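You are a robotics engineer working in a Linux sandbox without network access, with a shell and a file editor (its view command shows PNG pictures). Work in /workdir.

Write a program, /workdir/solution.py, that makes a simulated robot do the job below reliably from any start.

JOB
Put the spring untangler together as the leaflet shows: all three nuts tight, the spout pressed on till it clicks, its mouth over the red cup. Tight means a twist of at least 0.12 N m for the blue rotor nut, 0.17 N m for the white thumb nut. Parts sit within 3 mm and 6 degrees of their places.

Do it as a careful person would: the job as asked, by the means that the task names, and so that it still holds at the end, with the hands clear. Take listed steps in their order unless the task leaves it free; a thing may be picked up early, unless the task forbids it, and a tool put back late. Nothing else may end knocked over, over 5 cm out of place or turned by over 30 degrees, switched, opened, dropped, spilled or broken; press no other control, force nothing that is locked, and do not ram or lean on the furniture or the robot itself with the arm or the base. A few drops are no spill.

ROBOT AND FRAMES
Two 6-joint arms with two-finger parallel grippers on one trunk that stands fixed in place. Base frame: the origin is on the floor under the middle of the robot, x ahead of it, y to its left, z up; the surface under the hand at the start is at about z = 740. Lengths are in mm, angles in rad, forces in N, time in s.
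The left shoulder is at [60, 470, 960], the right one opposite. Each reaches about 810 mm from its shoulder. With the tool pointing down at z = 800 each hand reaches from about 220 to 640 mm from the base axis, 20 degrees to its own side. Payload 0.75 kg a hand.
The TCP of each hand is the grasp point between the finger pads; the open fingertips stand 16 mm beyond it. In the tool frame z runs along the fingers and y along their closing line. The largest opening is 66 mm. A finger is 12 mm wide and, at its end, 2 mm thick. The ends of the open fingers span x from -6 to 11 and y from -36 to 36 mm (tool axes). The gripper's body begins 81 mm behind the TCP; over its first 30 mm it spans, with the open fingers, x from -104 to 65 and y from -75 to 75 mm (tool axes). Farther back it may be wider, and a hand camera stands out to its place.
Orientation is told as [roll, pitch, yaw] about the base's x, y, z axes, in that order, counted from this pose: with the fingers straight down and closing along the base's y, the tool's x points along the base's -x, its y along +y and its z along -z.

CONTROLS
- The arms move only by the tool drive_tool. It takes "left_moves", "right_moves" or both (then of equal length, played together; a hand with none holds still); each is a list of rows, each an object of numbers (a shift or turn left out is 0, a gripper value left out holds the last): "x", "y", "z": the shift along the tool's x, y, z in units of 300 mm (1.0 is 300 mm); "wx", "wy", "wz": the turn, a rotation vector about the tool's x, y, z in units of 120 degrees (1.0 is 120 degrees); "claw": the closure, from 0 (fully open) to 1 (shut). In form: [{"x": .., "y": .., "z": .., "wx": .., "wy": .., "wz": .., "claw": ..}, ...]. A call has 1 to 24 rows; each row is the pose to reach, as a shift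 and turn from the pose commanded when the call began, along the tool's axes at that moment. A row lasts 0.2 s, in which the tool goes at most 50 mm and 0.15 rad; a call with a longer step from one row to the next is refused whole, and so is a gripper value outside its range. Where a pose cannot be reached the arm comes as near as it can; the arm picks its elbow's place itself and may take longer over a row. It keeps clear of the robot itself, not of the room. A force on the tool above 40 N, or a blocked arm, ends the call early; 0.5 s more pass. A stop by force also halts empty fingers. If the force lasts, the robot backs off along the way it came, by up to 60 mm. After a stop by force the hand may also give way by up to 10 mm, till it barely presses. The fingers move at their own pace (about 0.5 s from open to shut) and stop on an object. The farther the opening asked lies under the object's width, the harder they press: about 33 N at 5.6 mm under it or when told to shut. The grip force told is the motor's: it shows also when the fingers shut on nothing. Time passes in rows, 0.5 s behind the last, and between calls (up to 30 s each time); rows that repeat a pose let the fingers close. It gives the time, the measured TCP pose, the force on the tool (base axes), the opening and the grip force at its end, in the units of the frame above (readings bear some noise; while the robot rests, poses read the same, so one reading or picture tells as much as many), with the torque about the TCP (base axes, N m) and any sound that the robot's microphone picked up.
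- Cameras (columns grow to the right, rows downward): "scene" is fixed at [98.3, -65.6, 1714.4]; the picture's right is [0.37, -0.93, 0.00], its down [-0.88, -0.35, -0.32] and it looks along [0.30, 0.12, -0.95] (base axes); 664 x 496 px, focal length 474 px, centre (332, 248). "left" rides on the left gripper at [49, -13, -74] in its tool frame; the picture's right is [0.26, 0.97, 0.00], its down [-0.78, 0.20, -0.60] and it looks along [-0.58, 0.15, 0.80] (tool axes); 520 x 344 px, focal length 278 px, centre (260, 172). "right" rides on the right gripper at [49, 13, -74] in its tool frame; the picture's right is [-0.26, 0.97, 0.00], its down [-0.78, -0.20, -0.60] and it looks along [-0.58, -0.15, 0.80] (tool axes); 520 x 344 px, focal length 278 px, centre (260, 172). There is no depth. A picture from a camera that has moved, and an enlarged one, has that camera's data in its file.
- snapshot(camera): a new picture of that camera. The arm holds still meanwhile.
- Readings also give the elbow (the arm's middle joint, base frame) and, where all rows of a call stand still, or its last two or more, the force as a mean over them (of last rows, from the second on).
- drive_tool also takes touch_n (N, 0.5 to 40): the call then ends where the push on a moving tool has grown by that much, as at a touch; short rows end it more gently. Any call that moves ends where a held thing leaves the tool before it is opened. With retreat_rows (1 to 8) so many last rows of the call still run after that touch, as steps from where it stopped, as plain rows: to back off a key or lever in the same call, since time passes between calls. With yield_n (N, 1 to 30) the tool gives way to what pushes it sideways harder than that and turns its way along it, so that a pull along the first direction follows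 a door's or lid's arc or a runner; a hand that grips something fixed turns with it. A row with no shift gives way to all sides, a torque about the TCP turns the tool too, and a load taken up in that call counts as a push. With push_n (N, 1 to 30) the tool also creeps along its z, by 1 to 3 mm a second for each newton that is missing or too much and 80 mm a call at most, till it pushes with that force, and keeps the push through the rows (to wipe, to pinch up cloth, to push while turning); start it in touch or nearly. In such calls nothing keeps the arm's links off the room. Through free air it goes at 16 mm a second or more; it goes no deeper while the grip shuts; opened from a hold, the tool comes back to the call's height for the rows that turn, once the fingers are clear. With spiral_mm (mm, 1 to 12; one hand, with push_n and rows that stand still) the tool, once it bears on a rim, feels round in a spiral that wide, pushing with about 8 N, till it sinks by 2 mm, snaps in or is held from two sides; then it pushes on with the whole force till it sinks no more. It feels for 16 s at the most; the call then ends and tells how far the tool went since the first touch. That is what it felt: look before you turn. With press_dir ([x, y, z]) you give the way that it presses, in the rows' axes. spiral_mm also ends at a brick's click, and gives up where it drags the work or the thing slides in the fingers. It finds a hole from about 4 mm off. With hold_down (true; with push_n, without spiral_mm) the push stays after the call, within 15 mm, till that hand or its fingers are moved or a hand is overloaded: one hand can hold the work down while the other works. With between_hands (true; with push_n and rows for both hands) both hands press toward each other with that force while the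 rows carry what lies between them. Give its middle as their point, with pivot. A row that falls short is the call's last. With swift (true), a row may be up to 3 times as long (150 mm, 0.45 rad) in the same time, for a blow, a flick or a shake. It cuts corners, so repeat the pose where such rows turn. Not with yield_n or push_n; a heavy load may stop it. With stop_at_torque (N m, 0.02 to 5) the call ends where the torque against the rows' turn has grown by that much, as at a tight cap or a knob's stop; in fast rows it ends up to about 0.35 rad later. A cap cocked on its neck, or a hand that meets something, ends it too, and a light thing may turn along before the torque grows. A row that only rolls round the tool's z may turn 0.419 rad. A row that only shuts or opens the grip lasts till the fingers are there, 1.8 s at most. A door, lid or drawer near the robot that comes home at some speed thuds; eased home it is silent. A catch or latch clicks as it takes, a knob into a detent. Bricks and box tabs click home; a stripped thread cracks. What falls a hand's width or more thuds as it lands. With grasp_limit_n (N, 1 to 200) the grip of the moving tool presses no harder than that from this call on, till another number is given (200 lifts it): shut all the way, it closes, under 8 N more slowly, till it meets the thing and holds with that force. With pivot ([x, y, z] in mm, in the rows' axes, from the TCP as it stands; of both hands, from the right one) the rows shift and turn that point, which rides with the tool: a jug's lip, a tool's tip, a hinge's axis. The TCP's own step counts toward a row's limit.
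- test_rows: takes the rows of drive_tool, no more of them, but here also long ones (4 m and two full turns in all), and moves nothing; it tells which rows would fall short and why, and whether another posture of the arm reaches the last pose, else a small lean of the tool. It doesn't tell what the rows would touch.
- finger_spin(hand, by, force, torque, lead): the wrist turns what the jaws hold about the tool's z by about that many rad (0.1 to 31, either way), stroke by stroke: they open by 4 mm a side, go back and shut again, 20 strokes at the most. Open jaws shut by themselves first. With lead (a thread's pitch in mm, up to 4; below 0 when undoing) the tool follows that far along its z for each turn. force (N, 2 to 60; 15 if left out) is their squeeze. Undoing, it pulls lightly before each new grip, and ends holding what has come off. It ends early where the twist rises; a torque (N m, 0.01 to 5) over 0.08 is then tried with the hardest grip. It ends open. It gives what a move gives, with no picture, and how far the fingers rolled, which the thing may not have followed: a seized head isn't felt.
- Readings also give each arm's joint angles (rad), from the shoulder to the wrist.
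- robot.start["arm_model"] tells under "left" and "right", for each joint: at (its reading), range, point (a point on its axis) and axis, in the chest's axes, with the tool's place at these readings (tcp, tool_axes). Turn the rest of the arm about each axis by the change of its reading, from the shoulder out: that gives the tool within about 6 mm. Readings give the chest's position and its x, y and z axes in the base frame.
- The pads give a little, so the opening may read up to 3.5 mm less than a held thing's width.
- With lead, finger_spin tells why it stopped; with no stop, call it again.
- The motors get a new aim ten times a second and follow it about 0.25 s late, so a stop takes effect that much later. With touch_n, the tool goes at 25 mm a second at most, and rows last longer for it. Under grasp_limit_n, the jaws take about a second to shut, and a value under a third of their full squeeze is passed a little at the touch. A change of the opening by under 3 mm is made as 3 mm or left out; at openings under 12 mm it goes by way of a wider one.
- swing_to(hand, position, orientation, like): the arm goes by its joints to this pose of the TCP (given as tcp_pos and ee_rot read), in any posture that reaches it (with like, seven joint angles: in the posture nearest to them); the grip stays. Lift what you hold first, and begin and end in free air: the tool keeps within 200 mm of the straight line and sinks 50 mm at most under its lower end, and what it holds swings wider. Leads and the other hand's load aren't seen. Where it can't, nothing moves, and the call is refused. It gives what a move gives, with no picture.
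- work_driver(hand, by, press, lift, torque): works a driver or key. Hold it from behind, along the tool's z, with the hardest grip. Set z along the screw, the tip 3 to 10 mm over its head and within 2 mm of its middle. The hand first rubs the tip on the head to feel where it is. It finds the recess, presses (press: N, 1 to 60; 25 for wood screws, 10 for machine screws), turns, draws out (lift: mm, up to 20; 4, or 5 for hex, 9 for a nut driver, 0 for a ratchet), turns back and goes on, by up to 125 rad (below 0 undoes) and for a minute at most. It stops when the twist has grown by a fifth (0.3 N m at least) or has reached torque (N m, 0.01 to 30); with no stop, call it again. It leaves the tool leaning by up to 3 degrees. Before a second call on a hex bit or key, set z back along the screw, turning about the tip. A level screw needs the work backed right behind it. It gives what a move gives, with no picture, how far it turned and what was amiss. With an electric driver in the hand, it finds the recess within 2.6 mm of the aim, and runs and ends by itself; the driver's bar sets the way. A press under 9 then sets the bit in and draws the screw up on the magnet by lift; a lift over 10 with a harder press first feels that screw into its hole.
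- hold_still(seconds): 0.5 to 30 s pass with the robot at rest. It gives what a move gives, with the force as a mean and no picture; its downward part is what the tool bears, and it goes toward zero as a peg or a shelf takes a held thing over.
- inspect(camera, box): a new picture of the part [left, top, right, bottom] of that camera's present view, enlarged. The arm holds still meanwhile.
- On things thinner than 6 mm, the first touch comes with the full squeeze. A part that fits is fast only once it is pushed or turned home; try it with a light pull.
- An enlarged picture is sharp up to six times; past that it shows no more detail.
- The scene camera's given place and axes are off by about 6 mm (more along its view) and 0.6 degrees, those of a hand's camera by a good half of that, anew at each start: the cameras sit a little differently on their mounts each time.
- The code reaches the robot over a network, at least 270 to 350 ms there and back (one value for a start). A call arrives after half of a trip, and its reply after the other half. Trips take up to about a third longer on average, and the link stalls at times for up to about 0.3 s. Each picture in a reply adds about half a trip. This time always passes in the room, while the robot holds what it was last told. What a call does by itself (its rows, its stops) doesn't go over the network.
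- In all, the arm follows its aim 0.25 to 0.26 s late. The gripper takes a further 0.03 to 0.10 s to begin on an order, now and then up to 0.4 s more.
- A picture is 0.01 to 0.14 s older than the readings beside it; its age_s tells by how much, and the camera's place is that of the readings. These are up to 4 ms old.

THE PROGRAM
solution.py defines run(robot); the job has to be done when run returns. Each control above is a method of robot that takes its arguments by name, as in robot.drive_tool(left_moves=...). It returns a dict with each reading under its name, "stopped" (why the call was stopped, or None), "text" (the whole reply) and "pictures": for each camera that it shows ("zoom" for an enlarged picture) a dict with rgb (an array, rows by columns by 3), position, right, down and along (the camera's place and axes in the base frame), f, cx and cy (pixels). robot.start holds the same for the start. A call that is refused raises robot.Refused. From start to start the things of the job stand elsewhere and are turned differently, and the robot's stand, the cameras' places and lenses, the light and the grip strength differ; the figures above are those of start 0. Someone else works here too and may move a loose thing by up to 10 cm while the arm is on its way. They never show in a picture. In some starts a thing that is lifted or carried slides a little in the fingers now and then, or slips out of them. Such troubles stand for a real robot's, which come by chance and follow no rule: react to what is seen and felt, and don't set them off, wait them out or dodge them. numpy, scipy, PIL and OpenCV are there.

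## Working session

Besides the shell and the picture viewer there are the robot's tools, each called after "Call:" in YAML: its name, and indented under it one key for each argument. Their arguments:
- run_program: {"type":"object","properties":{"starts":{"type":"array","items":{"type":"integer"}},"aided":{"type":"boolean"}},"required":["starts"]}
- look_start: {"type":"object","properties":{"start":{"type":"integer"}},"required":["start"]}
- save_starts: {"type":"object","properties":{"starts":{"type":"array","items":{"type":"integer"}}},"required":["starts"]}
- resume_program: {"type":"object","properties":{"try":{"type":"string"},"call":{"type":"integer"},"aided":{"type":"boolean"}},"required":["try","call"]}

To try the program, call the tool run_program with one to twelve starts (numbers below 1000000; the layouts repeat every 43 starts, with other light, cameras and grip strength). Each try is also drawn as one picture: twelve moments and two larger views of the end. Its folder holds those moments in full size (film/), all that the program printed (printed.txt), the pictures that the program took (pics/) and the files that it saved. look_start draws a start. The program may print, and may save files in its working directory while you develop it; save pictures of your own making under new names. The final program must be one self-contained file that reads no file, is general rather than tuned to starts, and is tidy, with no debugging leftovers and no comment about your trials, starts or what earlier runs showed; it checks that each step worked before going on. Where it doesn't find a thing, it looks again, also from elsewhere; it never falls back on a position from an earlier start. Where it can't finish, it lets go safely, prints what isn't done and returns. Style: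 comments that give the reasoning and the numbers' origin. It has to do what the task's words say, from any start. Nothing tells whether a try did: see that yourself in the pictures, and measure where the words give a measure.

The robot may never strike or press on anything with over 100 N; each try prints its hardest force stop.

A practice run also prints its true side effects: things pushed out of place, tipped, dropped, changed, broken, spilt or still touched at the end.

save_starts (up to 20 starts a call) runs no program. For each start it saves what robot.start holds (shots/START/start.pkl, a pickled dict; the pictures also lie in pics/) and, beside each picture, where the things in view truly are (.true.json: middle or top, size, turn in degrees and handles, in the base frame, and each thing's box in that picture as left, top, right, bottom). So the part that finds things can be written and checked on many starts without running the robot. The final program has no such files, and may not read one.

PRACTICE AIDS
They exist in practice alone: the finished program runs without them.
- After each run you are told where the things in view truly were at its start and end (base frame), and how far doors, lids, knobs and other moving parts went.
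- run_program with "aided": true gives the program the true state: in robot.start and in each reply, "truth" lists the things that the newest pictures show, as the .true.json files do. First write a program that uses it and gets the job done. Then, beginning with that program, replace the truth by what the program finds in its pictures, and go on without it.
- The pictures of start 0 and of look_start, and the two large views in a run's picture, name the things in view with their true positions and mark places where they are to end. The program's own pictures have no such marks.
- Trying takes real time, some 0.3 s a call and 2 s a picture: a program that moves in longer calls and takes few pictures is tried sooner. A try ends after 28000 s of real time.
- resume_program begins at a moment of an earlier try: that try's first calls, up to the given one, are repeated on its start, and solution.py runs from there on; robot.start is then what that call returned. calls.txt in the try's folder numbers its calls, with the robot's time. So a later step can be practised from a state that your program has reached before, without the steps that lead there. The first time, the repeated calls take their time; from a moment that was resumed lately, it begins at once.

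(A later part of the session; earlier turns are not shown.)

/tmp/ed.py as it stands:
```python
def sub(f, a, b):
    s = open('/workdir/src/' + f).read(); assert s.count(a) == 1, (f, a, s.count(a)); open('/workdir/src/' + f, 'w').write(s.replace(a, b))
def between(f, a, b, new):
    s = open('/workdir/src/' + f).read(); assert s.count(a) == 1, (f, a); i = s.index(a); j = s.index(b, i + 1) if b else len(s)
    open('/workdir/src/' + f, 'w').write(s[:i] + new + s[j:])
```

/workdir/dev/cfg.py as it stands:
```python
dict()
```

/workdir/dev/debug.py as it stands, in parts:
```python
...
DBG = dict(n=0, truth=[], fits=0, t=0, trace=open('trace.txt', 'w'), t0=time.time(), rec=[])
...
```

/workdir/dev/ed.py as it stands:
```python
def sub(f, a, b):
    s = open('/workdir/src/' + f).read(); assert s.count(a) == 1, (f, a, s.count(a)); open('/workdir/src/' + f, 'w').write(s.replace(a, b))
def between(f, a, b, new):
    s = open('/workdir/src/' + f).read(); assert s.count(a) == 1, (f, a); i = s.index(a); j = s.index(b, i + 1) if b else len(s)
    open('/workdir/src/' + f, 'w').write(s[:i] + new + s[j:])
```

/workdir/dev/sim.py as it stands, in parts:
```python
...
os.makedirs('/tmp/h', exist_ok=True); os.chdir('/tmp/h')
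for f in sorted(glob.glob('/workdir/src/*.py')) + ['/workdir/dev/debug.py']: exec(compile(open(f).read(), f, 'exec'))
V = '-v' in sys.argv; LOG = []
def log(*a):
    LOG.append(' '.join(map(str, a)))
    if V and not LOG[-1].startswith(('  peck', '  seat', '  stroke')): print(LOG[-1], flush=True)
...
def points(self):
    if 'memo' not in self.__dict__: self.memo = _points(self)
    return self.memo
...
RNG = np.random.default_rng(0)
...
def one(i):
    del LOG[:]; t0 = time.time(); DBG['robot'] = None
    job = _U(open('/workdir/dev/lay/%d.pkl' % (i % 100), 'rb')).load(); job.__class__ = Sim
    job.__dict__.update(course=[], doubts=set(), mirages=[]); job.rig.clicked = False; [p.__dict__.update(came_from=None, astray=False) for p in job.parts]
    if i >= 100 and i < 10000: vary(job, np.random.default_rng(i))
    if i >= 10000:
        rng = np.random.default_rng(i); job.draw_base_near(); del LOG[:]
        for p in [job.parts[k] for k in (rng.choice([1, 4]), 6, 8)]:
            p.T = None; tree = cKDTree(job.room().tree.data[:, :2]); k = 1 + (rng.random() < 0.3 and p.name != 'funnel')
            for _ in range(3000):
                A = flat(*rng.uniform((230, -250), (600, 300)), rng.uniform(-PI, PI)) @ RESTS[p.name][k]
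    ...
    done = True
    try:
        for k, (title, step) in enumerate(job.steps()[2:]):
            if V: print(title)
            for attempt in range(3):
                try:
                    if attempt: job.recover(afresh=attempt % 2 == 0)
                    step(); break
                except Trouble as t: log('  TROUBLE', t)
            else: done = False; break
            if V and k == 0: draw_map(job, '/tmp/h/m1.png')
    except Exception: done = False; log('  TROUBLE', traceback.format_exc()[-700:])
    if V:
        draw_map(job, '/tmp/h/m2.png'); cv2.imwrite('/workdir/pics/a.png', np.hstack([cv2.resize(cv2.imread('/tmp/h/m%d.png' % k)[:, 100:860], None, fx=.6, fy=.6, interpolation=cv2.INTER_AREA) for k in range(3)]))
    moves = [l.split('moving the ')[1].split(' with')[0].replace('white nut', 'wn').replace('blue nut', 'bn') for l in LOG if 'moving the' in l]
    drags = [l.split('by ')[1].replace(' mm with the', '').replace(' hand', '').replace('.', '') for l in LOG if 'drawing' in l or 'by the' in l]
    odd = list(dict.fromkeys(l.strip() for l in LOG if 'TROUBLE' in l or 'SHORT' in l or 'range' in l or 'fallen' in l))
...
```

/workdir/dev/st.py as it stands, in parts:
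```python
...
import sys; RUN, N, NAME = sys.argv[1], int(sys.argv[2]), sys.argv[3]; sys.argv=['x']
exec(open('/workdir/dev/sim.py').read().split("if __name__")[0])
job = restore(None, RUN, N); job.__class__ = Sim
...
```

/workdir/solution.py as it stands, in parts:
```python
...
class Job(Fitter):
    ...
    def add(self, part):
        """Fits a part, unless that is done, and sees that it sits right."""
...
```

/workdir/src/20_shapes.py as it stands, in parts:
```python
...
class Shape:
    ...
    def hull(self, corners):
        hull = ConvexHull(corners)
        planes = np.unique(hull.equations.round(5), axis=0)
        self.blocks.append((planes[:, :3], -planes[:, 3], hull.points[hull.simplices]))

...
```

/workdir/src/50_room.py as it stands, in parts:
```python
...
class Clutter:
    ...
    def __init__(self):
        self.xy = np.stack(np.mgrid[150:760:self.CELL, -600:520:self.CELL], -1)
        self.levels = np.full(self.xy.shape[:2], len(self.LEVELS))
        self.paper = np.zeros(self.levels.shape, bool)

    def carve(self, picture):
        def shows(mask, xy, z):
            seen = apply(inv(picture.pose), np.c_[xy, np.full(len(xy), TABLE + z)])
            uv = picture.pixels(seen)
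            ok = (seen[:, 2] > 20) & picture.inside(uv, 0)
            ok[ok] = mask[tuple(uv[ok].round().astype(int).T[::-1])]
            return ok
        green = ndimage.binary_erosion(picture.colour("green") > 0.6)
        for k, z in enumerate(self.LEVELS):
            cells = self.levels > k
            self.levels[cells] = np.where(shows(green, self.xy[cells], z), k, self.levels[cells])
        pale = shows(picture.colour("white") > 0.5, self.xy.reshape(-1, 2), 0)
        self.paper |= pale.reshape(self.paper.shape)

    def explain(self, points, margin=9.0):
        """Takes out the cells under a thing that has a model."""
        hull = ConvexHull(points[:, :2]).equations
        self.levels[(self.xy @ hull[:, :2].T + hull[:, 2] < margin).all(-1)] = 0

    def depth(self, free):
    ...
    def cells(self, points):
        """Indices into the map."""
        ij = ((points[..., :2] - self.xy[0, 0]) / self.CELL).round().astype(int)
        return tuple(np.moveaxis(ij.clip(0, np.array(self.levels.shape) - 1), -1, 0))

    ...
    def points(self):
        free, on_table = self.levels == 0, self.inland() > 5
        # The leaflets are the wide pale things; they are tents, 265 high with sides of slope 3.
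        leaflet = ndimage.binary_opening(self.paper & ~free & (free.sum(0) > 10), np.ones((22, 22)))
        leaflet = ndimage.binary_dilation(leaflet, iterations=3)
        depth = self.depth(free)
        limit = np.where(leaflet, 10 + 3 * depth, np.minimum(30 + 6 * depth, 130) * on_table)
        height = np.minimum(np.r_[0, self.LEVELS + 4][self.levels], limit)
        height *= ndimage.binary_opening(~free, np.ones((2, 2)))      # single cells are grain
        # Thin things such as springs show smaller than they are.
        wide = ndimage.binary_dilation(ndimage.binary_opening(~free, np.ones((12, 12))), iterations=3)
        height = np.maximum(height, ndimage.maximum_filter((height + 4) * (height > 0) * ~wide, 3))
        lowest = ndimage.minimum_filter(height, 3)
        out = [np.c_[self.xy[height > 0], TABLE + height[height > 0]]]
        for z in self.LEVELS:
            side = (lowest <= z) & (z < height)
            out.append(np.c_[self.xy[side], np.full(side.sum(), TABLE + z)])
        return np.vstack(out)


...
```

View /workdir/pics/a.png

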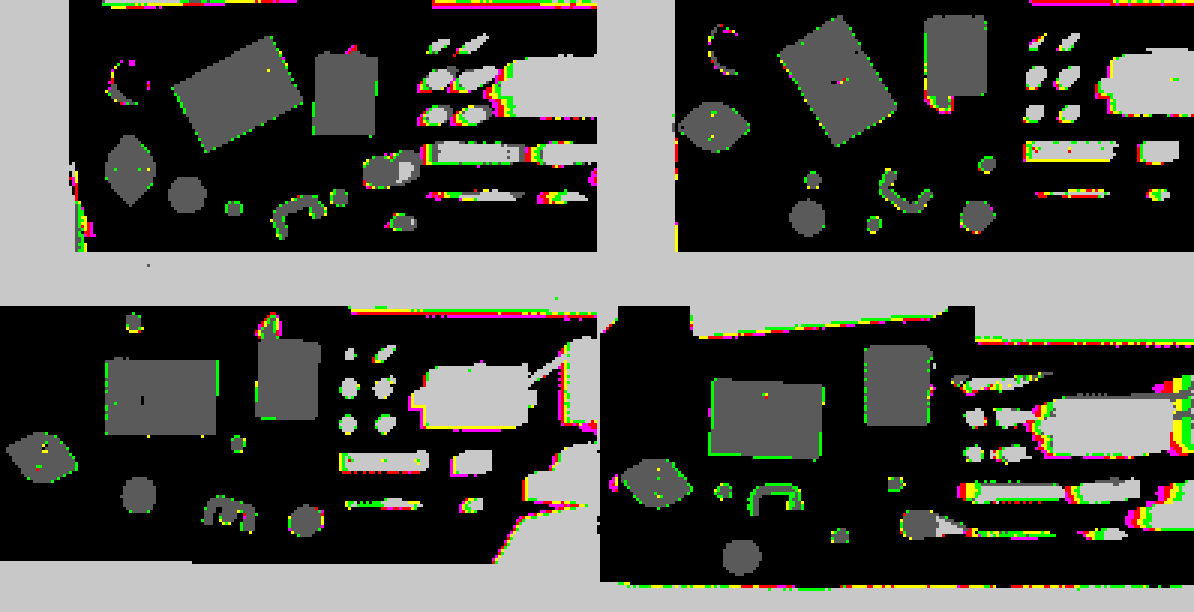

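```bash
cd /workdir && export OMP_NUM_THREADS=1 OPENBLAS_NUM_THREADS=1 && python3 - <<'E'
import sys; sys.path.insert(0,'dev')
from ed import *
sub('50_room.py', '''        self.paper = np.zeros(self.levels.shape, bool)
''', '''        self.paper = np.zeros(self.levels.shape, bool)
        # A rod may lie just clear of the table, so two low heights have to be seen free as well.
        self.rods = {z: np.ones(self.levels.shape, bool) for z in (7, 12)}
''')
sub('50_room.py', '''        pale = shows(''', '''        for z, cells in self.rods.items():
            cells[cells] = ~shows(green, self.xy[cells], z)
        pale = shows(''')
sub('50_room.py', '''        self.levels[(self.xy @ hull[:, :2].T + hull[:, 2] < margin).all(-1)] = 0
''', '''        for cells in (self.levels, *self.rods.values()):
            cells[(self.xy @ hull[:, :2].T + hull[:, 2] < margin).all(-1)] = 0
''')
sub('50_room.py', '''        # Thin things such as springs show smaller than they are.
''', '''        for z, cells in self.rods.items():
            height = np.maximum(height, (z + 4) * cells * on_table)
        # Thin things such as springs show smaller than they are.
''')
s=open('dev/sim.py').read()
s=s.replace("    if 'memo' not in self.__dict__: self.memo", "    self.__dict__.setdefault('rods', {})\n    if 'memo' not in self.__dict__: self.memo")
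open('dev/sim.py','w').write(s)
E
python3 - <<'E'
import numpy as np
c=np.array([True,False,True]); c[c]=np.array([False,True]); print(c)
c=np.ones((3,3),bool); c[0,0]=False; v=np.arange(8)%2==0; d=c.copy(); d[c]=v; c[c]=v; print((c==d).all())
E
time timeout 570 python3 dev/sim.py -q 0-17 100-117 | cut -c1-250
```

```text
[False False  True]
True
102 FAIL 14s [-68  72] left the dish | rotor,bn,drum,wn TROUBLE no hand can get at the white nut ; TROUBLE the white nut is nowhere to be seen
110 FAIL 24s [-48  15] left the shaft | rotor,bn,spout TROUBLE there is no way to draw the base into reach
112 FAIL 15s [-64  59] left the dish | lid,wn,drum,bn,wn TROUBLE the right arm has no clear way
ok 33 of 36 moves 4.1
real	5m34.065s
user	10m38.318s
sys	0m5.375s
```

```bash
cd /workdir && export OMP_NUM_THREADS=1 OPENBLAS_NUM_THREADS=1 && sed '/^# ====.*development only/,$d' runs/037_start65/solution.py > /tmp/old037.py && sed "s#sorted(glob.glob('/workdir/src/\*.py'))#['/tmp/old037.py']#" dev/sim.py > /tmp/sim_old.py && timeout 200 python3 /tmp/sim_old.py 102 110 112 | cut -c1-250; timeout 200 python3 dev/sim.py -v 112 | cut -c1-150 | tail -22
```

```text
102 ok 27s [-68  72] left the dish | rotor,bn,drum,wn,wn,cup 
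110 ok 31s [-174  144] left the dish | rotor,bn,lid,spout,wn,wn,cup 
112 ok 24s [-64  59] left the dish | lid,wn,drum,bn,wn 
ok 3 of 3 moves 6.0
draw the base into reach
  moving the lid with the left hand
  moving the white nut with the left hand
  drawing the base by [-64.  59.] mm with the left hand
  by the dish
put the rotor on
screw the blue nut tight
  moving the drum with the left hand
  moving the blue nut with the left hand
put the drum on
put the lid on
run the first white nut down
screw the second white nut tight
  moving the white nut with the right hand
screw the first white nut tight
put the cup in its dish
press the spout on
  passing the spout to the left hand
put the funnel in its socket
look the work over
112 ok 19s [-64  59] left the dish | lid,wn,drum,bn,wn 
ok 1 of 1 moves 5.0
```

View /workdir/pics/a.png

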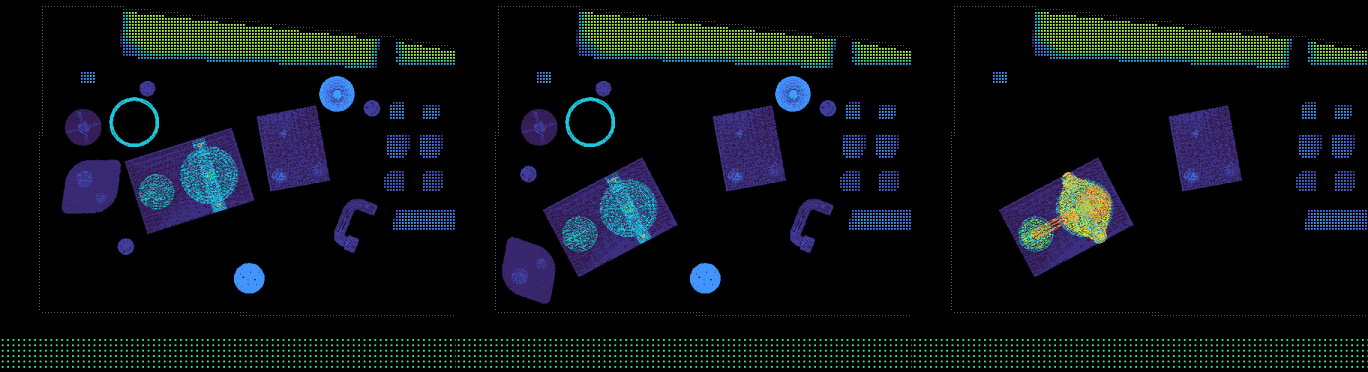

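```bash
cd /workdir && export OMP_NUM_THREADS=1 OPENBLAS_NUM_THREADS=1 && python3 - <<'E'
s=open('dev/sim.py').read()
s=s.replace("    del LOG[:]; t0 = time.time(); DBG['robot'] = None\n", "    global RNG; RNG = np.random.default_rng(i + int(os.environ.get('SEED', 0)))\n    del LOG[:]; t0 = time.time(); DBG['robot'] = None\n")
s=s.replace("except Trouble as t: log('  TROUBLE', t)", "except Trouble as t: log('  TROUBLE', t, [f.name for f in traceback.extract_tb(t.__traceback__)][-4:-1] if 'clear way' in str(t) else '')")
open('dev/sim.py','w').write(s)
E
sed "s#sorted(glob.glob('/workdir/src/\*.py'))#['/tmp/old037.py']#" dev/sim.py > /tmp/sim_old.py
(python3 dev/sim.py -q 100-117 200-217 300-317 > /tmp/new.txt 2>&1; python3 /tmp/sim_old.py -q 100-117 200-217 300-317 > /tmp/old.txt 2>&1) ; cut -c1-250 /tmp/new.txt /tmp/old.txt
```

```text
Still running in the background as job /tmp/bash_jobs.1000/979e151fca40 (pid 14117).
```

```bash
cut -c1-280 /tmp/new.txt; echo; cut -c1-280 /tmp/old.txt
```

```text
102 FAIL 10s [-68  72] left the dish | rotor,bn,drum TROUBLE no hand can get at the rotor ; TROUBLE the rotor is nowhere to be seen
301 FAIL 29s [-92 -40] right the shaft | wn,spout,rotor,lid,wn,wn,wn,wn,wn,wn,wn TROUBLE the white nut doesn't get to a hand that can fit it ; TROUBLE the white nut is nowhere to be seen
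ok 52 of 54 moves 4.4

102 FAIL 13s [-68  72] left the dish | rotor,bn,drum TROUBLE no hand can get at the rotor ; TROUBLE the rotor is nowhere to be seen
301 FAIL 125s [-92 -40] right the shaft | wn,spout,rotor,lid,wn,wn,wn,wn,wn,wn,wn,wn,wn,wn,wn,wn,wn,wn,wn,wn,wn,wn,wn,wn,wn TROUBLE the white nut doesn't get to a hand that can fit it
ok 52 of 54 moves 4.7
```

```bash
cd /workdir && export OMP_NUM_THREADS=1 OPENBLAS_NUM_THREADS=1 && (timeout 250 python3 dev/sim.py -v 102 > /dev/null; cp pics/a.png /tmp/a102.png; timeout 250 python3 dev/sim.py -v 301 > /dev/null; python3 -c "
import cv2,numpy as np
cv2.imwrite('pics/a.png', np.vstack([cv2.imread('/tmp/a102.png'), cv2.imread('pics/a.png')]))"); timeout 60 python3 dev/why.py 102 rotor | tail -8 | cut -c1-200
```

```text
102 FAIL 13s [-68  72] left the dish | rotor,bn,drum TROUBLE no hand can get at the rotor ; TROUBLE the rotor is nowhere to be seen
```

View /workdir/pics/a.png

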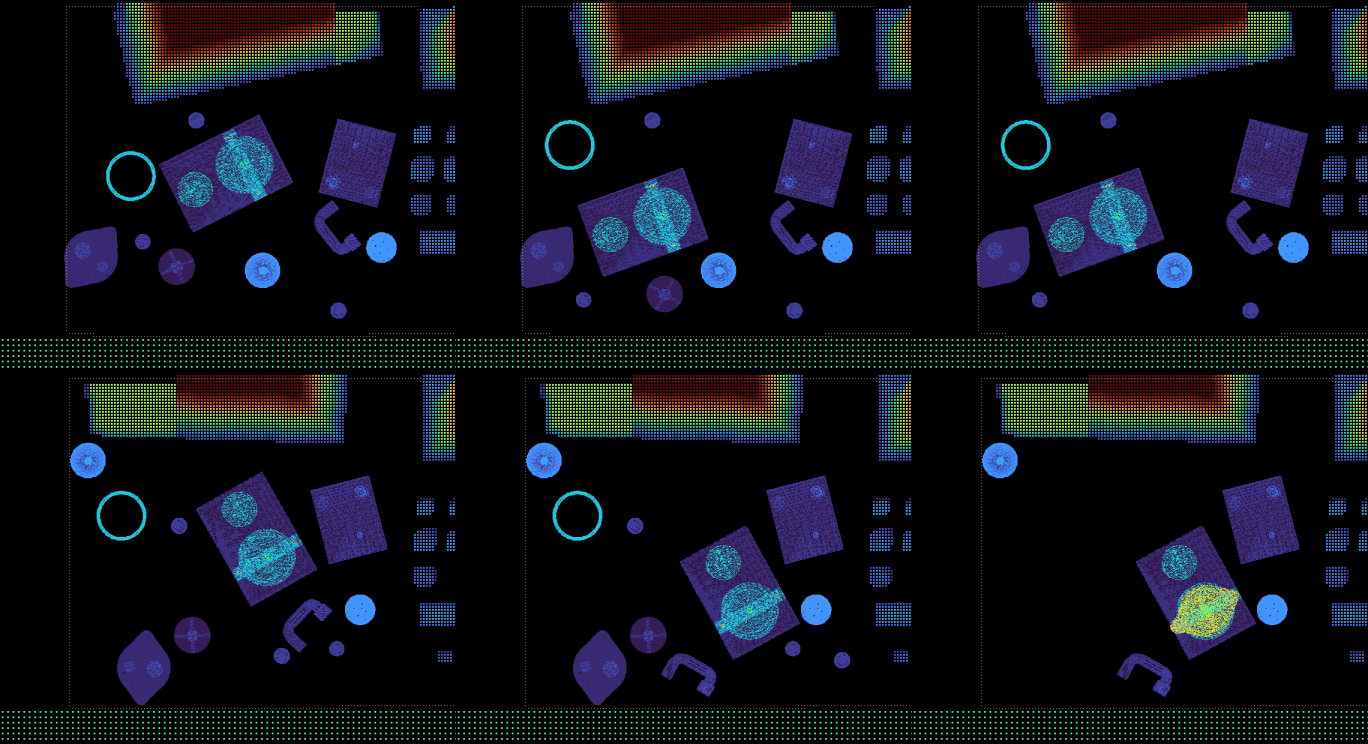

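```bash
cd /workdir && cat > build.sh <<'E'
#!/bin/bash
# build.sh [exp file]  -> solution.py (with debug hooks when an experiment is given)
cd /workdir
if [ -n "$1" ]; then cat src/*.py dev/debug.py "$@" > solution.py; else cat src/*.py | grep -v '#DEV$' > solution.py; fi
python3 -m py_compile solution.py && wc -l solution.py
E
./build.sh && awk 'length>100{print FILENAME": "FNR": "length}' solution.py | wc -l; awk 'length>100{print FNR": "$0}' solution.py | cut -c1-135; python3 - <<'E'
import ast,re,collections
s=open('/workdir/solution.py').read(); t=ast.parse(s)
names=set()
for n in ast.walk(t):
    if isinstance(n,(ast.FunctionDef,ast.ClassDef)): names.add(n.name)
    if isinstance(n,ast.Name) and isinstance(n.ctx,ast.Store): names.add(n.id)
    if isinstance(n,ast.Attribute) and isinstance(n.ctx,ast.Store): names.add(n.attr)
    if isinstance(n,ast.alias): names.add(n.asname or n.name)
    if isinstance(n,ast.arg): names.add(n.arg)
use=collections.Counter()
for n in ast.walk(t):
    if isinstance(n,ast.Name) and isinstance(n.ctx,ast.Load): use[n.id]+=1
    if isinstance(n,ast.Attribute) and isinstance(n.ctx,ast.Load): use[n.attr]+=1
print([n for n in names if not use[n]])
for f in ast.walk(t):
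    if isinstance(f,ast.FunctionDef):
        st={n.id for n in ast.walk(f) if isinstance(n,ast.Name) and isinstance(n.ctx,ast.Store)}|{a.arg for a in f.args.args}
        ld={n.id for n in ast.walk(f) if isinstance(n,ast.Name) and isinstance(n.ctx,ast.Load)}
        u=st-ld-{'_','self'}
        if u: print(f.name,u)
E
```

```text
2847 solution.py
25
571:     def __init__(self, contact, closing, approach, width, beyond=6.0, pad=PAD_X, fits=True, cost=0.0):
604:                   + fan((21, 0, 11.5), y, down, 3, upright[:7], True, beyond=2.5, fits=False, cost=1)),
720:     if part.name == "spout":                          # it lies at any angle, propped on other things
792:             self.cache["soft"] = np.sqrt(cv2.GaussianBlur(self.rgb.astype(np.float32), (0, 0), 0.9) + 4)
835:                 for c, s in np.float32([(np.cos(a), np.sin(a)) for a in np.arange(WAYS) * 2 * PI / WAYS])]
950:     def __init__(self, T, information=np.zeros((6, 6)), edges=0.0, paint=0.0, count=0, all_round=0.0):
1096:     return np.array([0, 0.011 * (fore + UPPER_ARM * np.sin(q[1] + CRANK)), 0.008 * fore, 0, 0, 0]) / 300
1147:             rows = [gap(origin, forward(self.hand, q)) / ([300] * 3 + [120 * DEG] * 3) for q in chunk]
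1172:         self.aim = np.clip(self.aim + miss - 0.6 * miss.clip(-0.008, 0.008), rest - room, rest + room)
1335:         return arm.tool() @ arm.mount() if arm else self.lenses[camera].told @ nudge(self.scene_error)
1351:         return self.develop(camera, self.call("inspect", camera=camera, box=box)["pictures"]["zoom"])
1469:         taken[0][self.cells(points)] = taken[1][self.cells(points[points[:, 2] > TABLE + 60])] = True
1487:         wide = ndimage.binary_dilation(ndimage.binary_opening(~free, np.ones((12, 12))), iterations=3)
1550:                 for q in np.linspace(a, b, int(abs((b - a) * (3, 3, 2, 1, 1, 0.6)).max() / 0.1) + 2)[1:]]
1734:         fits = [(T @ S, fit([picture, *earlier], self.body(part), T @ S, cov, others)) for S in turns]
1835:                           if all(norm(middle_of(name, guess[2]) - at) > 9 + 0.4 * size for at in wrong)),
1953:         self.base.T, misses = self.rig.calibrate(scene_views + base_views, finger_views, self.base.T)
2024:         for arm, hold in product(arms or self.arms.values(), usable_holds(part.name) if holds is None else holds):
2176:                 # A fallen part can be righted from one end only, so each turn is a place of its own.
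2262:         return any(self.graspable(part, self.room([part, *group])) and all(map(self.clear_away, group))
2274:         there = Room(*(apply(backed(given.G, d), gripper(given.hold.opening)[:, :3]) for d in (0, 25)))
2383:                 blockers = [p for p, tree in others if too_near(tree.query(rims[..., :2])[0], 10, 18)]
2385:                 cost = (len(blockers) + length / 120 + over / 50 + (aside / 35) ** 2 + (aside / 32) ** 6
2425:             if q is None or goal is not course[1] and too_near(space[self.clutter.cells(rims)], 3, 3):
2829:             for move in (self.withdraw, lambda arm: arm.holding and self.put_away(arm, []), self.park):
['blend', '__init__', 'tilt_of', '_']
```

```bash
cd /workdir && ls && wc -l src/*.py && ./build.sh && awk 'length>100{print FNR": "$0}' solution.py; grep -n "blend\|tilt_of" -r src dev | grep -v "\.pyc"
```

```text
__pycache__
build.sh
dev
pics
runs
shots
solution.py
src
start0
trace.txt
   185 src/10_geom.py
   378 src/20_shapes.py
   171 src/25_parts.py
   344 src/30_vision.py
   304 src/40_arm.py
   180 src/50_room.py
   403 src/60_bench.py
   351 src/65_hands.py
   392 src/70_fitting.py
   147 src/80_job.py
  2855 total
2847 solution.py
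571:     def __init__(self, contact, closing, approach, width, beyond=6.0, pad=PAD_X, fits=True, cost=0.0):
604:                   + fan((21, 0, 11.5), y, down, 3, upright[:7], True, beyond=2.5, fits=False, cost=1)),
720:     if part.name == "spout":                          # it lies at any angle, propped on other things
792:             self.cache["soft"] = np.sqrt(cv2.GaussianBlur(self.rgb.astype(np.float32), (0, 0), 0.9) + 4)
835:                 for c, s in np.float32([(np.cos(a), np.sin(a)) for a in np.arange(WAYS) * 2 * PI / WAYS])]
950:     def __init__(self, T, information=np.zeros((6, 6)), edges=0.0, paint=0.0, count=0, all_round=0.0):
1096:     return np.array([0, 0.011 * (fore + UPPER_ARM * np.sin(q[1] + CRANK)), 0.008 * fore, 0, 0, 0]) / 300
1147:             rows = [gap(origin, forward(self.hand, q)) / ([300] * 3 + [120 * DEG] * 3) for q in chunk]
1172:         self.aim = np.clip(self.aim + miss - 0.6 * miss.clip(-0.008, 0.008), rest - room, rest + room)
1335:         return arm.tool() @ arm.mount() if arm else self.lenses[camera].told @ nudge(self.scene_error)
1351:         return self.develop(camera, self.call("inspect", camera=camera, box=box)["pictures"]["zoom"])
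1469:         taken[0][self.cells(points)] = taken[1][self.cells(points[points[:, 2] > TABLE + 60])] = True
1487:         wide = ndimage.binary_dilation(ndimage.binary_opening(~free, np.ones((12, 12))), iterations=3)
1550:                 for q in np.linspace(a, b, int(abs((b - a) * (3, 3, 2, 1, 1, 0.6)).max() / 0.1) + 2)[1:]]
1734:         fits = [(T @ S, fit([picture, *earlier], self.body(part), T @ S, cov, others)) for S in turns]
1835:                           if all(norm(middle_of(name, guess[2]) - at) > 9 + 0.4 * size for at in wrong)),
1953:         self.base.T, misses = self.rig.calibrate(scene_views + base_views, finger_views, self.base.T)
2024:         for arm, hold in product(arms or self.arms.values(), usable_holds(part.name) if holds is None else holds):
2176:                 # A fallen part can be righted from one end only, so each turn is a place of its own.
2262:         return any(self.graspable(part, self.room([part, *group])) and all(map(self.clear_away, group))
2274:         there = Room(*(apply(backed(given.G, d), gripper(given.hold.opening)[:, :3]) for d in (0, 25)))
2383:                 blockers = [p for p, tree in others if too_near(tree.query(rims[..., :2])[0], 10, 18)]
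2385:                 cost = (len(blockers) + length / 120 + over / 50 + (aside / 35) ** 2 + (aside / 32) ** 6
2425:             if q is None or goal is not course[1] and too_near(space[self.clutter.cells(rims)], 3, 3):
2829:             for move in (self.withdraw, lambda arm: arm.holding and self.put_away(arm, []), self.park):
src/10_geom.py:104:def tilt_of(T):
src/10_geom.py:120:def blend(A, B, t):
dev/why.py:7:        print(p.name,p.T[:3,3],tilt_of(p.T)/DEG, 'grips', len(job.grips(p,p.T,job.room([p]))))
dev/t4.py:26:            t=[t for t in r.truth if NAMES[t['name']]==n][0]; g=res[0][1]; txt+=' tilt %.0f/%.0f ht %.0f/%.0f'%(tilt_of(g.T)/DEG,t['tilt'],np.ptp(apply(g.T,skin(n))[:,2]),np.ptp(t['foot_top_z'])); im=drawfit(res[0][3],alone(n),g.T)
dev/resurvey.py:29:        if f.edges > 0.42: print('FIT', RUN, part.name.replace(' ', '_'), '%.0f %.2f %.2f %.2f %.2f %d %.0f' % (off(part.name, f.T), f.edges, f.paint, f.all_round, spill(p, part.name, f.T, np.zeros((0,3))), f.count, tilt_of(f.T) / DEG))
dev/old_70_job.py:207:            self.reserved = np.vstack([apply(blend(self.base.T, goal, t), plate)
dev/full.py:9:        if c: out.append('%s %.0f/%.0f' % (p.name, min(norm(x - middle_of(p.name, p.T)) for x in c), tilt_of(p.T) / DEG))
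```

```bash
cd /workdir && cat build.sh dev/full.py dev/debug.py dev/ed.py && cat src/10_geom.py
```

```text
#!/bin/bash
# build.sh [exp file]  -> solution.py (with debug hooks when an experiment is given)
cd /workdir
if [ -n "$1" ]; then cat src/*.py dev/debug.py "$@" > solution.py; else cat src/*.py | grep -v '#DEV$' > solution.py; fi
python3 -m py_compile solution.py && wc -l solution.py
def check_truth(job):
    """Compares the believed poses of the loose parts with the truth."""
    ts = [t for t in DBG['truth'] if t['name'] in NAMES]
    b = [t for t in ts if NAMES[t['name']] == 'base']
    if not b or job.base.T is None: return
    E = job.base.T @ inv(true_pose(b[0])); out = []
    for p in job.loose() + [job.board] * (job.board.T is not None):
        c = [apply(E, t['centre']) for t in ts if NAMES[t['name']] == p.name]
        if c: out.append('%s %.0f/%.0f' % (p.name, min(norm(x - middle_of(p.name, p.T)) for x in c), tilt_of(p.T) / DEG))
    log('   off/tilt:', ', '.join(out))
def go_on(job, first, last=99):
    steps = job.steps(); k = first
    try:
        while k < min(len(steps), last):
            job.next_step = k; checkpoint(job); log('STEP', k, steps[k][0])
            if not job.persist(steps[k][1]): break
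            if k == 1: draw_map(job, 'map.png'); check_truth(job)
            k += 1
        job.leave()
    except Exception:
        log(traceback.format_exc()[-1500:])
    log('END at step', k, 'of', len(steps)); finish()
def run(robot):
    cfg = eval(open('/workdir/dev/cfg.py').read())
    for n, drops in cfg.get('drops', {}).items():
        if cfg.get('resume') or norm(np.subtract(pickle.load(open('/workdir/shots/%d/start.pkl' % n, 'rb'))['left_tcp_pos'], robot.start['left_tcp_pos'])) < 0.5: DBG['drops'] = dict(drops)
    if cfg.get('resume'):
        job = restore(robot, *cfg['resume']); go_on(job, job.next_step, cfg.get('last', 99))
    else: go_on(Job(robot), 0, cfg.get('last', 99))
_put_on = Fitter.put_on
def put_on(self, part, arm):
    if part.name in DBG.get('drops', {}):
        T = self.carried(part, self.grip_of(arm), self.base.T @ part.place, self.room(), part.turns, part.hover)
        at = self.base.T[:3, :3] @ DBG['drops'].pop(part.name)
        self.travel(arm, pose(at * (1, 1, 0)) @ raised(T, part.hover) @ inv(arm.holding[1]))
        self.slide(arm, pose(at) @ raised(T, part.hover) @ inv(arm.holding[1]))
        log('  TEST DROP', part.name); arm.open_to(part.hold.opening, grasp_limit_n=200); self.feel_held(arm, True)
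    _put_on(self, part, arm)
Fitter.put_on = put_on


# ============================================================ development only
import pickle, time, os, sys, traceback
np.set_printoptions(suppress=True, linewidth=200, precision=2)
NAMES = {'untangler base': 'base', 'orange rotor': 'rotor', 'clear drum': 'drum', 'black drum lid': 'lid', 'red catch cup': 'cup',
         'yellow funnel': 'funnel', 'blue rotor nut': 'blue nut', 'white thumb nut': 'white nut', 'grey outlet spout': 'spout', 'peg board': 'board'}
DBG = dict(n=0, truth=[], fits=0, t=0, trace=open('trace.txt', 'w'), t0=time.time(), rec=[])
def tr(*a): print('[%d]' % DBG['n'], *a, file=DBG['trace'], flush=True)
def log(*a):
    tr('#', *a); line = '[%d t%.0f] ' % (DBG['n'], DBG['t']) + ' '.join(map(str, a)); open('log.txt', 'a').write(line + '\n')
    if str(a[0]).startswith(('END', 'Traceback')): print(line, flush=True)
_call = Rig.call
def call(self, name, **k):
    r = _call(self, name, **k); DBG['n'] += 1; DBG['t'] = r.get('t', DBG['t'])
    if r.get('truth'): DBG['truth'] = r['truth']
    for h, a in self.arms.items():
        if h + '_moves' in k or k.get('hand') == h:
            T = a.tool(); tr(name[:5], h[0], len(k.get(h + '_moves', [])), T[:3, 3].round(1), 'F', a.force, 'M', a.torque, 'o', a.opening, r.get(h + '_finger_force'),
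                             {x: y for x, y in k.items() if 'moves' not in x} or '', r['stopped'] or '')
    head = r['text'].split('\nt:')[0] if not r['text'].startswith('t:') else ''
    extra = [l for l in r['text'].split('\n') if not l.startswith(('t:', 'left', 'right', 'chest', 'truth', 'taken')) and 'times;' not in l and l.strip()]
    if extra and name not in ('snapshot', 'inspect'): tr('   TEXT', ' | '.join(extra)[:600])
    return r
Rig.call = call
_fit = fit
def fit(pictures, body, prior, cov, others=(), **k):
    t0 = time.time(); f = _fit(pictures, body, prior, cov, others, **k); p = pictures[0]
    name = next((n for n, s in SHAPES.items() if s is body[0][0]), 'fingers')
    if DBG.get('quiet'): return f
    g = gap(prior, f.T); DBG['fits'] += 1
    tr('   fit', name, p.camera, 'f%d' % p.f, 'e%.2f p%.2f a%.2f n%d' % (f.edges, f.paint, f.all_round, f.count), g[:3], g[3:] / DEG, f.T[:3, 3], '%.1fs' % (time.time() - t0))
    im = p.rgb.copy()
    for u in Sight(p, body, f.T, others).uv.round().astype(int): im[u[1], u[0]] = (255, 0, 255)
    os.makedirs('fits', exist_ok=True); cv2.imwrite('fits/%04d_%s.jpg' % (DBG['n'], name.replace(' ', '')), im[..., ::-1], [1, 92])
    if DBG.get('keep') and name not in ('fingers',):
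        import copy; q = copy.copy(p); q.cache = {}; nm = {id(s): n for n, s in SHAPES.items()}
        q = dict(q.__dict__); q['blinds'] = [(nm.get(id(s), p.opening), A) for s, A in p.blinds]
        DBG['rec'].append((DBG['n'], name, q, [(nm[id(s)], A) for s, A in body], f.T, prior, cov, [(nm[id(s)], A) for s, A in others]))
    return f
def true_pose(t):
    name = NAMES[t['name']]; R = rz(t['yaw'] * DEG)
    if name == 'base': return pose(np.array([*t['centre'][:2], 740]) - R @ [34, 0, 0], R)
    return pose((*t['centre'][:2], t['foot_top_z'][0]), R)
def show_truth(job, *names):
    ts = [t for t in DBG['truth'] if t['name'] in NAMES]; b = [t for t in ts if NAMES[t['name']] == 'base']
    for t in ts:
        if NAMES[t['name']] in names and b: log('   TRUE', NAMES[t['name']], apply(inv(true_pose(b[0])), t['centre']).round(1), 'tilt', t['tilt'], 'z', np.array(t['foot_top_z']) - 740, 'yaw', t['yaw'] - b[0]['yaw'])
def stub_survey(job):
    for arm in job.arms.values(): arm.follow(np.linspace(arm.q, arm.joints(PARKED[arm.hand]), 8)[1:])
    p = job.rig.snapshot('scene'); truth = [t for t in DBG['truth'] if t['name'] in NAMES]; job.clutter.carve(p)
    job.base.T = true_pose([t for t in truth if NAMES[t['name']] == 'base'][0]); B0 = job.base.T
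    z = job.rig.close_up('scene', apply(B0, skin('base')[::50]), 20)
    f = fit([z], alone('base'), B0, seen_from(z.told, B0, 6, .6) + spread(1, 1)); job.clutter.explain(apply(B0, skin('base')))
    wide = job.calibrate([(z, inv(z.pose) @ f.T, f.information)]); job.rig.place(p); job.clutter = Clutter()
    for w in [p] + wide: job.clutter.carve(w); w.cache.clear()
    E = job.base.T @ inv(B0)
    for t in truth:
        if NAMES[t['name']] in ('base', 'spout'): continue
        part = next(q for q in job.parts + [job.board] if q.name == NAMES[t['name']] and q.T is None); part.T = levelled(part.name, E @ true_pose(t))
    for q, T in job.things(): job.clutter.explain(apply(T, skin(q.name)))
def draw_map(job, name):
    im = np.zeros((620, 1120, 3), np.uint8); P = job.room().points; P = P[np.argsort(P[:, 2])]
    u, v = (520 - P[:, 1]).astype(int).clip(0, 1117), (760 - P[:, 0]).astype(int).clip(0, 617)
    c = cv2.applyColorMap(((P[:, 2] - 740).clip(0, 255)).astype(np.uint8)[:, None], cv2.COLORMAP_TURBO)[:, 0]
    for a, b in product((0, 1, 2), repeat=2): im[v + a, u + b] = c
    E = job.clutter.xy[abs(job.clutter.inland()) < 2.6]; im[(760 - E[:, 0]).astype(int).clip(0, 617), (520 - E[:, 1]).astype(int).clip(0, 1117)] = 255
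    cv2.imwrite(name, im)
def finish():
    if DBG['rec']: pickle.dump(DBG['rec'], open('fits.pkl', 'wb'))
class _P(pickle.Pickler):
    def persistent_id(self, o):
        if o is DBG.get('robot'): return ('robot',)
        if isinstance(o, type) and globals().get(o.__name__) is o and o.__module__ == Job.__module__: return ('g', o.__name__)
        if isinstance(o, Shape): return next((('shape', n) for n, s in SHAPES.items() if s is o), None)
        if isinstance(o, Hold): return next((('hold', n, i) for n, hs in HOLDS.items() for i, h in enumerate(hs) if h is o), None)
class _U(pickle.Unpickler):
    def persistent_load(self, k):
        return DBG['robot'] if k[0] == 'robot' else globals()[k[1]] if k[0] == 'g' else SHAPES[k[1]] if k[0] == 'shape' else HOLDS[k[1]][min(k[2], len(HOLDS[k[1]]) - 1)]
def checkpoint(job):
    DBG['robot'] = job.rig.robot
    for p in list(job.rig.lenses.values()) + list(getattr(job, 'views', [])): p.cache.clear()
    _P(open('state_%d.pkl' % DBG['n'], 'wb')).dump(job)
def restore(robot, run, n):
    DBG['robot'] = robot; DBG['n'] = n
    return _U(open('/workdir/runs/%s/state_%d.pkl' % (run, n), 'rb')).load()
DBG['homes'] = []
_home, _play = Arm.home_in, Arm.play
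def play(self, aims, *a, **k):
    q, aim = self.q.copy(), self.aim.copy(); r = _play(self, aims, *a, **k)
    if DBG.get('homing') is not None: DBG['homing'].append((q, aim, self.aim.copy(), self.q.copy()))
    return r
def home_in(self, T, *a, **k):
    DBG['homing'] = []; ok = _home(self, T, *a, **k)
    DBG['homes'].append((DBG['n'], self.hand, self.joints(T, self.q), ok, a, k, DBG['homing'])); tr('   home', ok, len(DBG['homing'])); DBG['homing'] = None
    pickle.dump(DBG['homes'], open('homes.pkl', 'wb')); return ok
Arm.play, Arm.home_in = play, home_in
DBG['moves'] = []
_follow = Arm.follow
def follow(self, path, *a, **k):
    q0, aim0 = self.q.copy(), self.aim.copy(); r = _follow(self, path, *a, **k)
    DBG['moves'].append((DBG['n'], self.hand, q0, aim0, np.array(path), self.aim.copy(), self.q.copy(), r['stopped'], sys._getframe(1).f_code.co_name, sys._getframe(3).f_code.co_name))
    pickle.dump(DBG['moves'], open('moves.pkl', 'wb')); return r
Arm.follow = follow
def sub(f, a, b):
    s = open('/workdir/src/' + f).read(); assert s.count(a) == 1, (f, a, s.count(a)); open('/workdir/src/' + f, 'w').write(s.replace(a, b))
def between(f, a, b, new):
    s = open('/workdir/src/' + f).read(); assert s.count(a) == 1, (f, a); i = s.index(a); j = s.index(b, i + 1) if b else len(s)
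    open('/workdir/src/' + f, 'w').write(s[:i] + new + s[j:])
"""Puts the spring untangler together with two soft, inexact arms.

Order, from the leaflet: base, rotor, blue nut, drum, lid, two white nuts, cup, spout, funnel.

The arms' readings are off by degrees and their joints stick, so every part has a measured edge
model that is fitted to the pictures: on the table to grasp it, in the fingers to know how it is
held, and on the base to know where the hand truly is. Lengths are in mm, angles in rad, and a
pose is a 4 x 4 matrix.
"""
from copy import copy
from functools import lru_cache
from itertools import combinations, product

import cv2
import numpy as np
from scipy import ndimage
from scipy.optimize import least_squares
from scipy.spatial import ConvexHull, cKDTree
from scipy.spatial.transform import Rotation

PI, DEG = np.pi, np.pi / 180
UP = np.array([0.0, 0.0, 1.0])
TABLE = 740.0
HANDS = ("left", "right")


class Trouble(Exception):
    """A step can't be carried out as things stand."""


# --------------------------------------------------------------------------------------- poses

def turn(vector):
    return Rotation.from_rotvec(vector).as_matrix()


def turn_of(R):
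    return Rotation.from_matrix(R[:3, :3]).as_rotvec()


def rx(a):
    c, s = np.cos(a), np.sin(a)
    return np.array([[1, 0, 0], [0, c, -s], [0, s, c]])


def ry(a):
    c, s = np.cos(a), np.sin(a)
    return np.array([[c, 0, s], [0, 1, 0], [-s, 0, c]])


def rz(a):
    c, s = np.cos(a), np.sin(a)
    return np.array([[c, -s, 0], [s, c, 0], [0, 0, 1]])


def pose(p=(0, 0, 0), R=None):
    T = np.eye(4)
    T[:3, 3] = p
    if R is not None:
        T[:3, :3] = R
    return T


def inv(T):
    return pose(-T[:3, :3].T @ T[:3, 3], T[:3, :3].T)


def apply(T, points):
    return np.asarray(points, float) @ T[:3, :3].T + T[:3, 3]


def nudge(x):
    """The pose of a six-vector: shift, then rotation vector."""
    return pose(x[:3], turn(x[3:]))


def gap(A, B):
    """The six-vector that leads from A to B, in A's axes."""
    D = inv(A) @ B
    return np.r_[D[:3, 3], turn_of(D)]


def adjoint(T):
    """Takes a six-vector in T's own axes to the axes that T is given in."""
    R, A = T[:3, :3], np.zeros((6, 6))
    A[:3, :3] = A[3:, 3:] = R
    A[:3, 3:] = np.cross(T[:3, 3], R.T).T
    return A


def spread(shift, degrees):
    """Covariance of a six-vector from its standard deviations."""
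    return np.diag(np.r_[np.ones(3) * shift, np.ones(3) * degrees * DEG] ** 2)


def flat(x, y, yaw=0.0, z=TABLE):
    return pose((x, y, z), rz(yaw))


def yaw_of(T):
    return np.arctan2(T[1, 0], T[0, 0])


def tilt_of(T):
    return np.arccos(np.clip(T[2, 2], -1, 1))


def wrap(a):
    return (a + PI) % (2 * PI) - PI


def norm(v):
    return float(np.linalg.norm(v))


def unit(v):
    return np.asarray(v, float) / norm(v)


def blend(A, B, t):
    x = gap(A, B)
    return A @ nudge(t * x)


# ---------------------------------------------------------------------------------- kinematics

# Link lengths and the upper arm's crank, from the joint points of robot.start["arm_model"].
UPPER_ARM, FOREARM, HAND, CRANK = 305.9, 300.0, 200.0, 0.1974
SHOULDER = {"left": np.array([60.0, 470.0, 960.0]), "right": np.array([60.0, -470.0, 960.0])}
MIRROR = {"left": -1, "right": 1}
JOINT_LOW = np.array([-3.05, -1.81, 0.22, -3.05, -1.83, -3.05])
JOINT_HIGH = np.array([3.05, 1.22, 3.10, 3.05, 2.19, 3.05])
DOWN = np.diag([-1.0, 1.0, -1.0])


def forward(hand, q):
    s = MIRROR[hand]
    waist = rz(s * q[0])
    fore = waist @ ry(q[1] + q[2])
    R = fore @ rz(s * q[3]) @ ry(q[4]) @ rz(s * q[5])
    upper = waist @ ry(q[1] + CRANK)
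    return pose(SHOULDER[hand] + UPPER_ARM * upper[:, 2] + FOREARM * fore[:, 2] + HAND * R[:, 2], R)


def backward(hand, T, like=None):
    """Joint angles with the elbow up, nearest to `like`; None where the arm is too short."""
    s = MIRROR[hand]
    w = T[:3, 3] - HAND * T[:3, 2] - SHOULDER[hand]
    d = norm(w)
    if not 100 < d < UPPER_ARM + FOREARM - 0.01:
        return None
    heading = np.arctan2(w[1], w[0])
    inner = np.arccos((UPPER_ARM ** 2 + d * d - FOREARM ** 2) / (2 * UPPER_ARM * d))
    q1 = np.arctan2(np.hypot(w[0], w[1]), w[2]) - inner - CRANK
    q2 = np.arccos((d * d - UPPER_ARM ** 2 - FOREARM ** 2) / (2 * UPPER_ARM * FOREARM)) + CRANK
    M = (rz(heading) @ ry(q1 + q2)).T @ T[:3, :3]
    q3, q4 = np.arctan2(M[1, 2], M[0, 2]), np.arccos(np.clip(M[2, 2], -1, 1))
    q5 = np.arctan2(M[2, 1], -M[2, 0])
    if abs(wrap(s * q3 - (0 if like is None else like[3]))) > PI / 2:
        q3, q4, q5 = wrap(q3 + PI), -q4, wrap(q5 + PI)
    q = np.array([s * heading, q1, q2, s * q3, q4, s * q5])
    if like is not None:
        q[5] = like[5] + wrap(q[5] - like[5])
    return q


def jacobian(hand, q):
    """Shift of the TCP and turn of the tool, in base axes, for each joint."""
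    s = MIRROR[hand]
    T, waist = forward(hand, q), rz(s * q[0])
    fore = waist @ ry(q[1] + q[2])
    elbow = SHOULDER[hand] + UPPER_ARM * (waist @ ry(q[1] + CRANK))[:, 2]
    wrist = T[:3, 3] - HAND * T[:3, 2]
    axes = np.array([s * UP, waist[:, 1], waist[:, 1], s * fore[:, 2],
                     (fore @ rz(s * q[3]))[:, 1], s * T[:3, 2]])
    points = np.array([SHOULDER[hand], SHOULDER[hand], elbow, wrist, wrist, wrist])
    return np.vstack([np.cross(axes, T[:3, 3] - points).T, axes.T])


def camera_mount(hand):
    """The hand camera's nominal pose in the tool frame, as the task gives it."""
    s = MIRROR[hand]
    axes = np.array([[-0.2567 * s, 0.9665, 0], [-0.7752, -0.2060 * s, -0.5972],
                     [-0.5772, -0.1532 * s, 0.8021]])
    return pose((48.9, 12.6 * s, -74.1), Rotation.from_matrix(axes.T).as_matrix())
```

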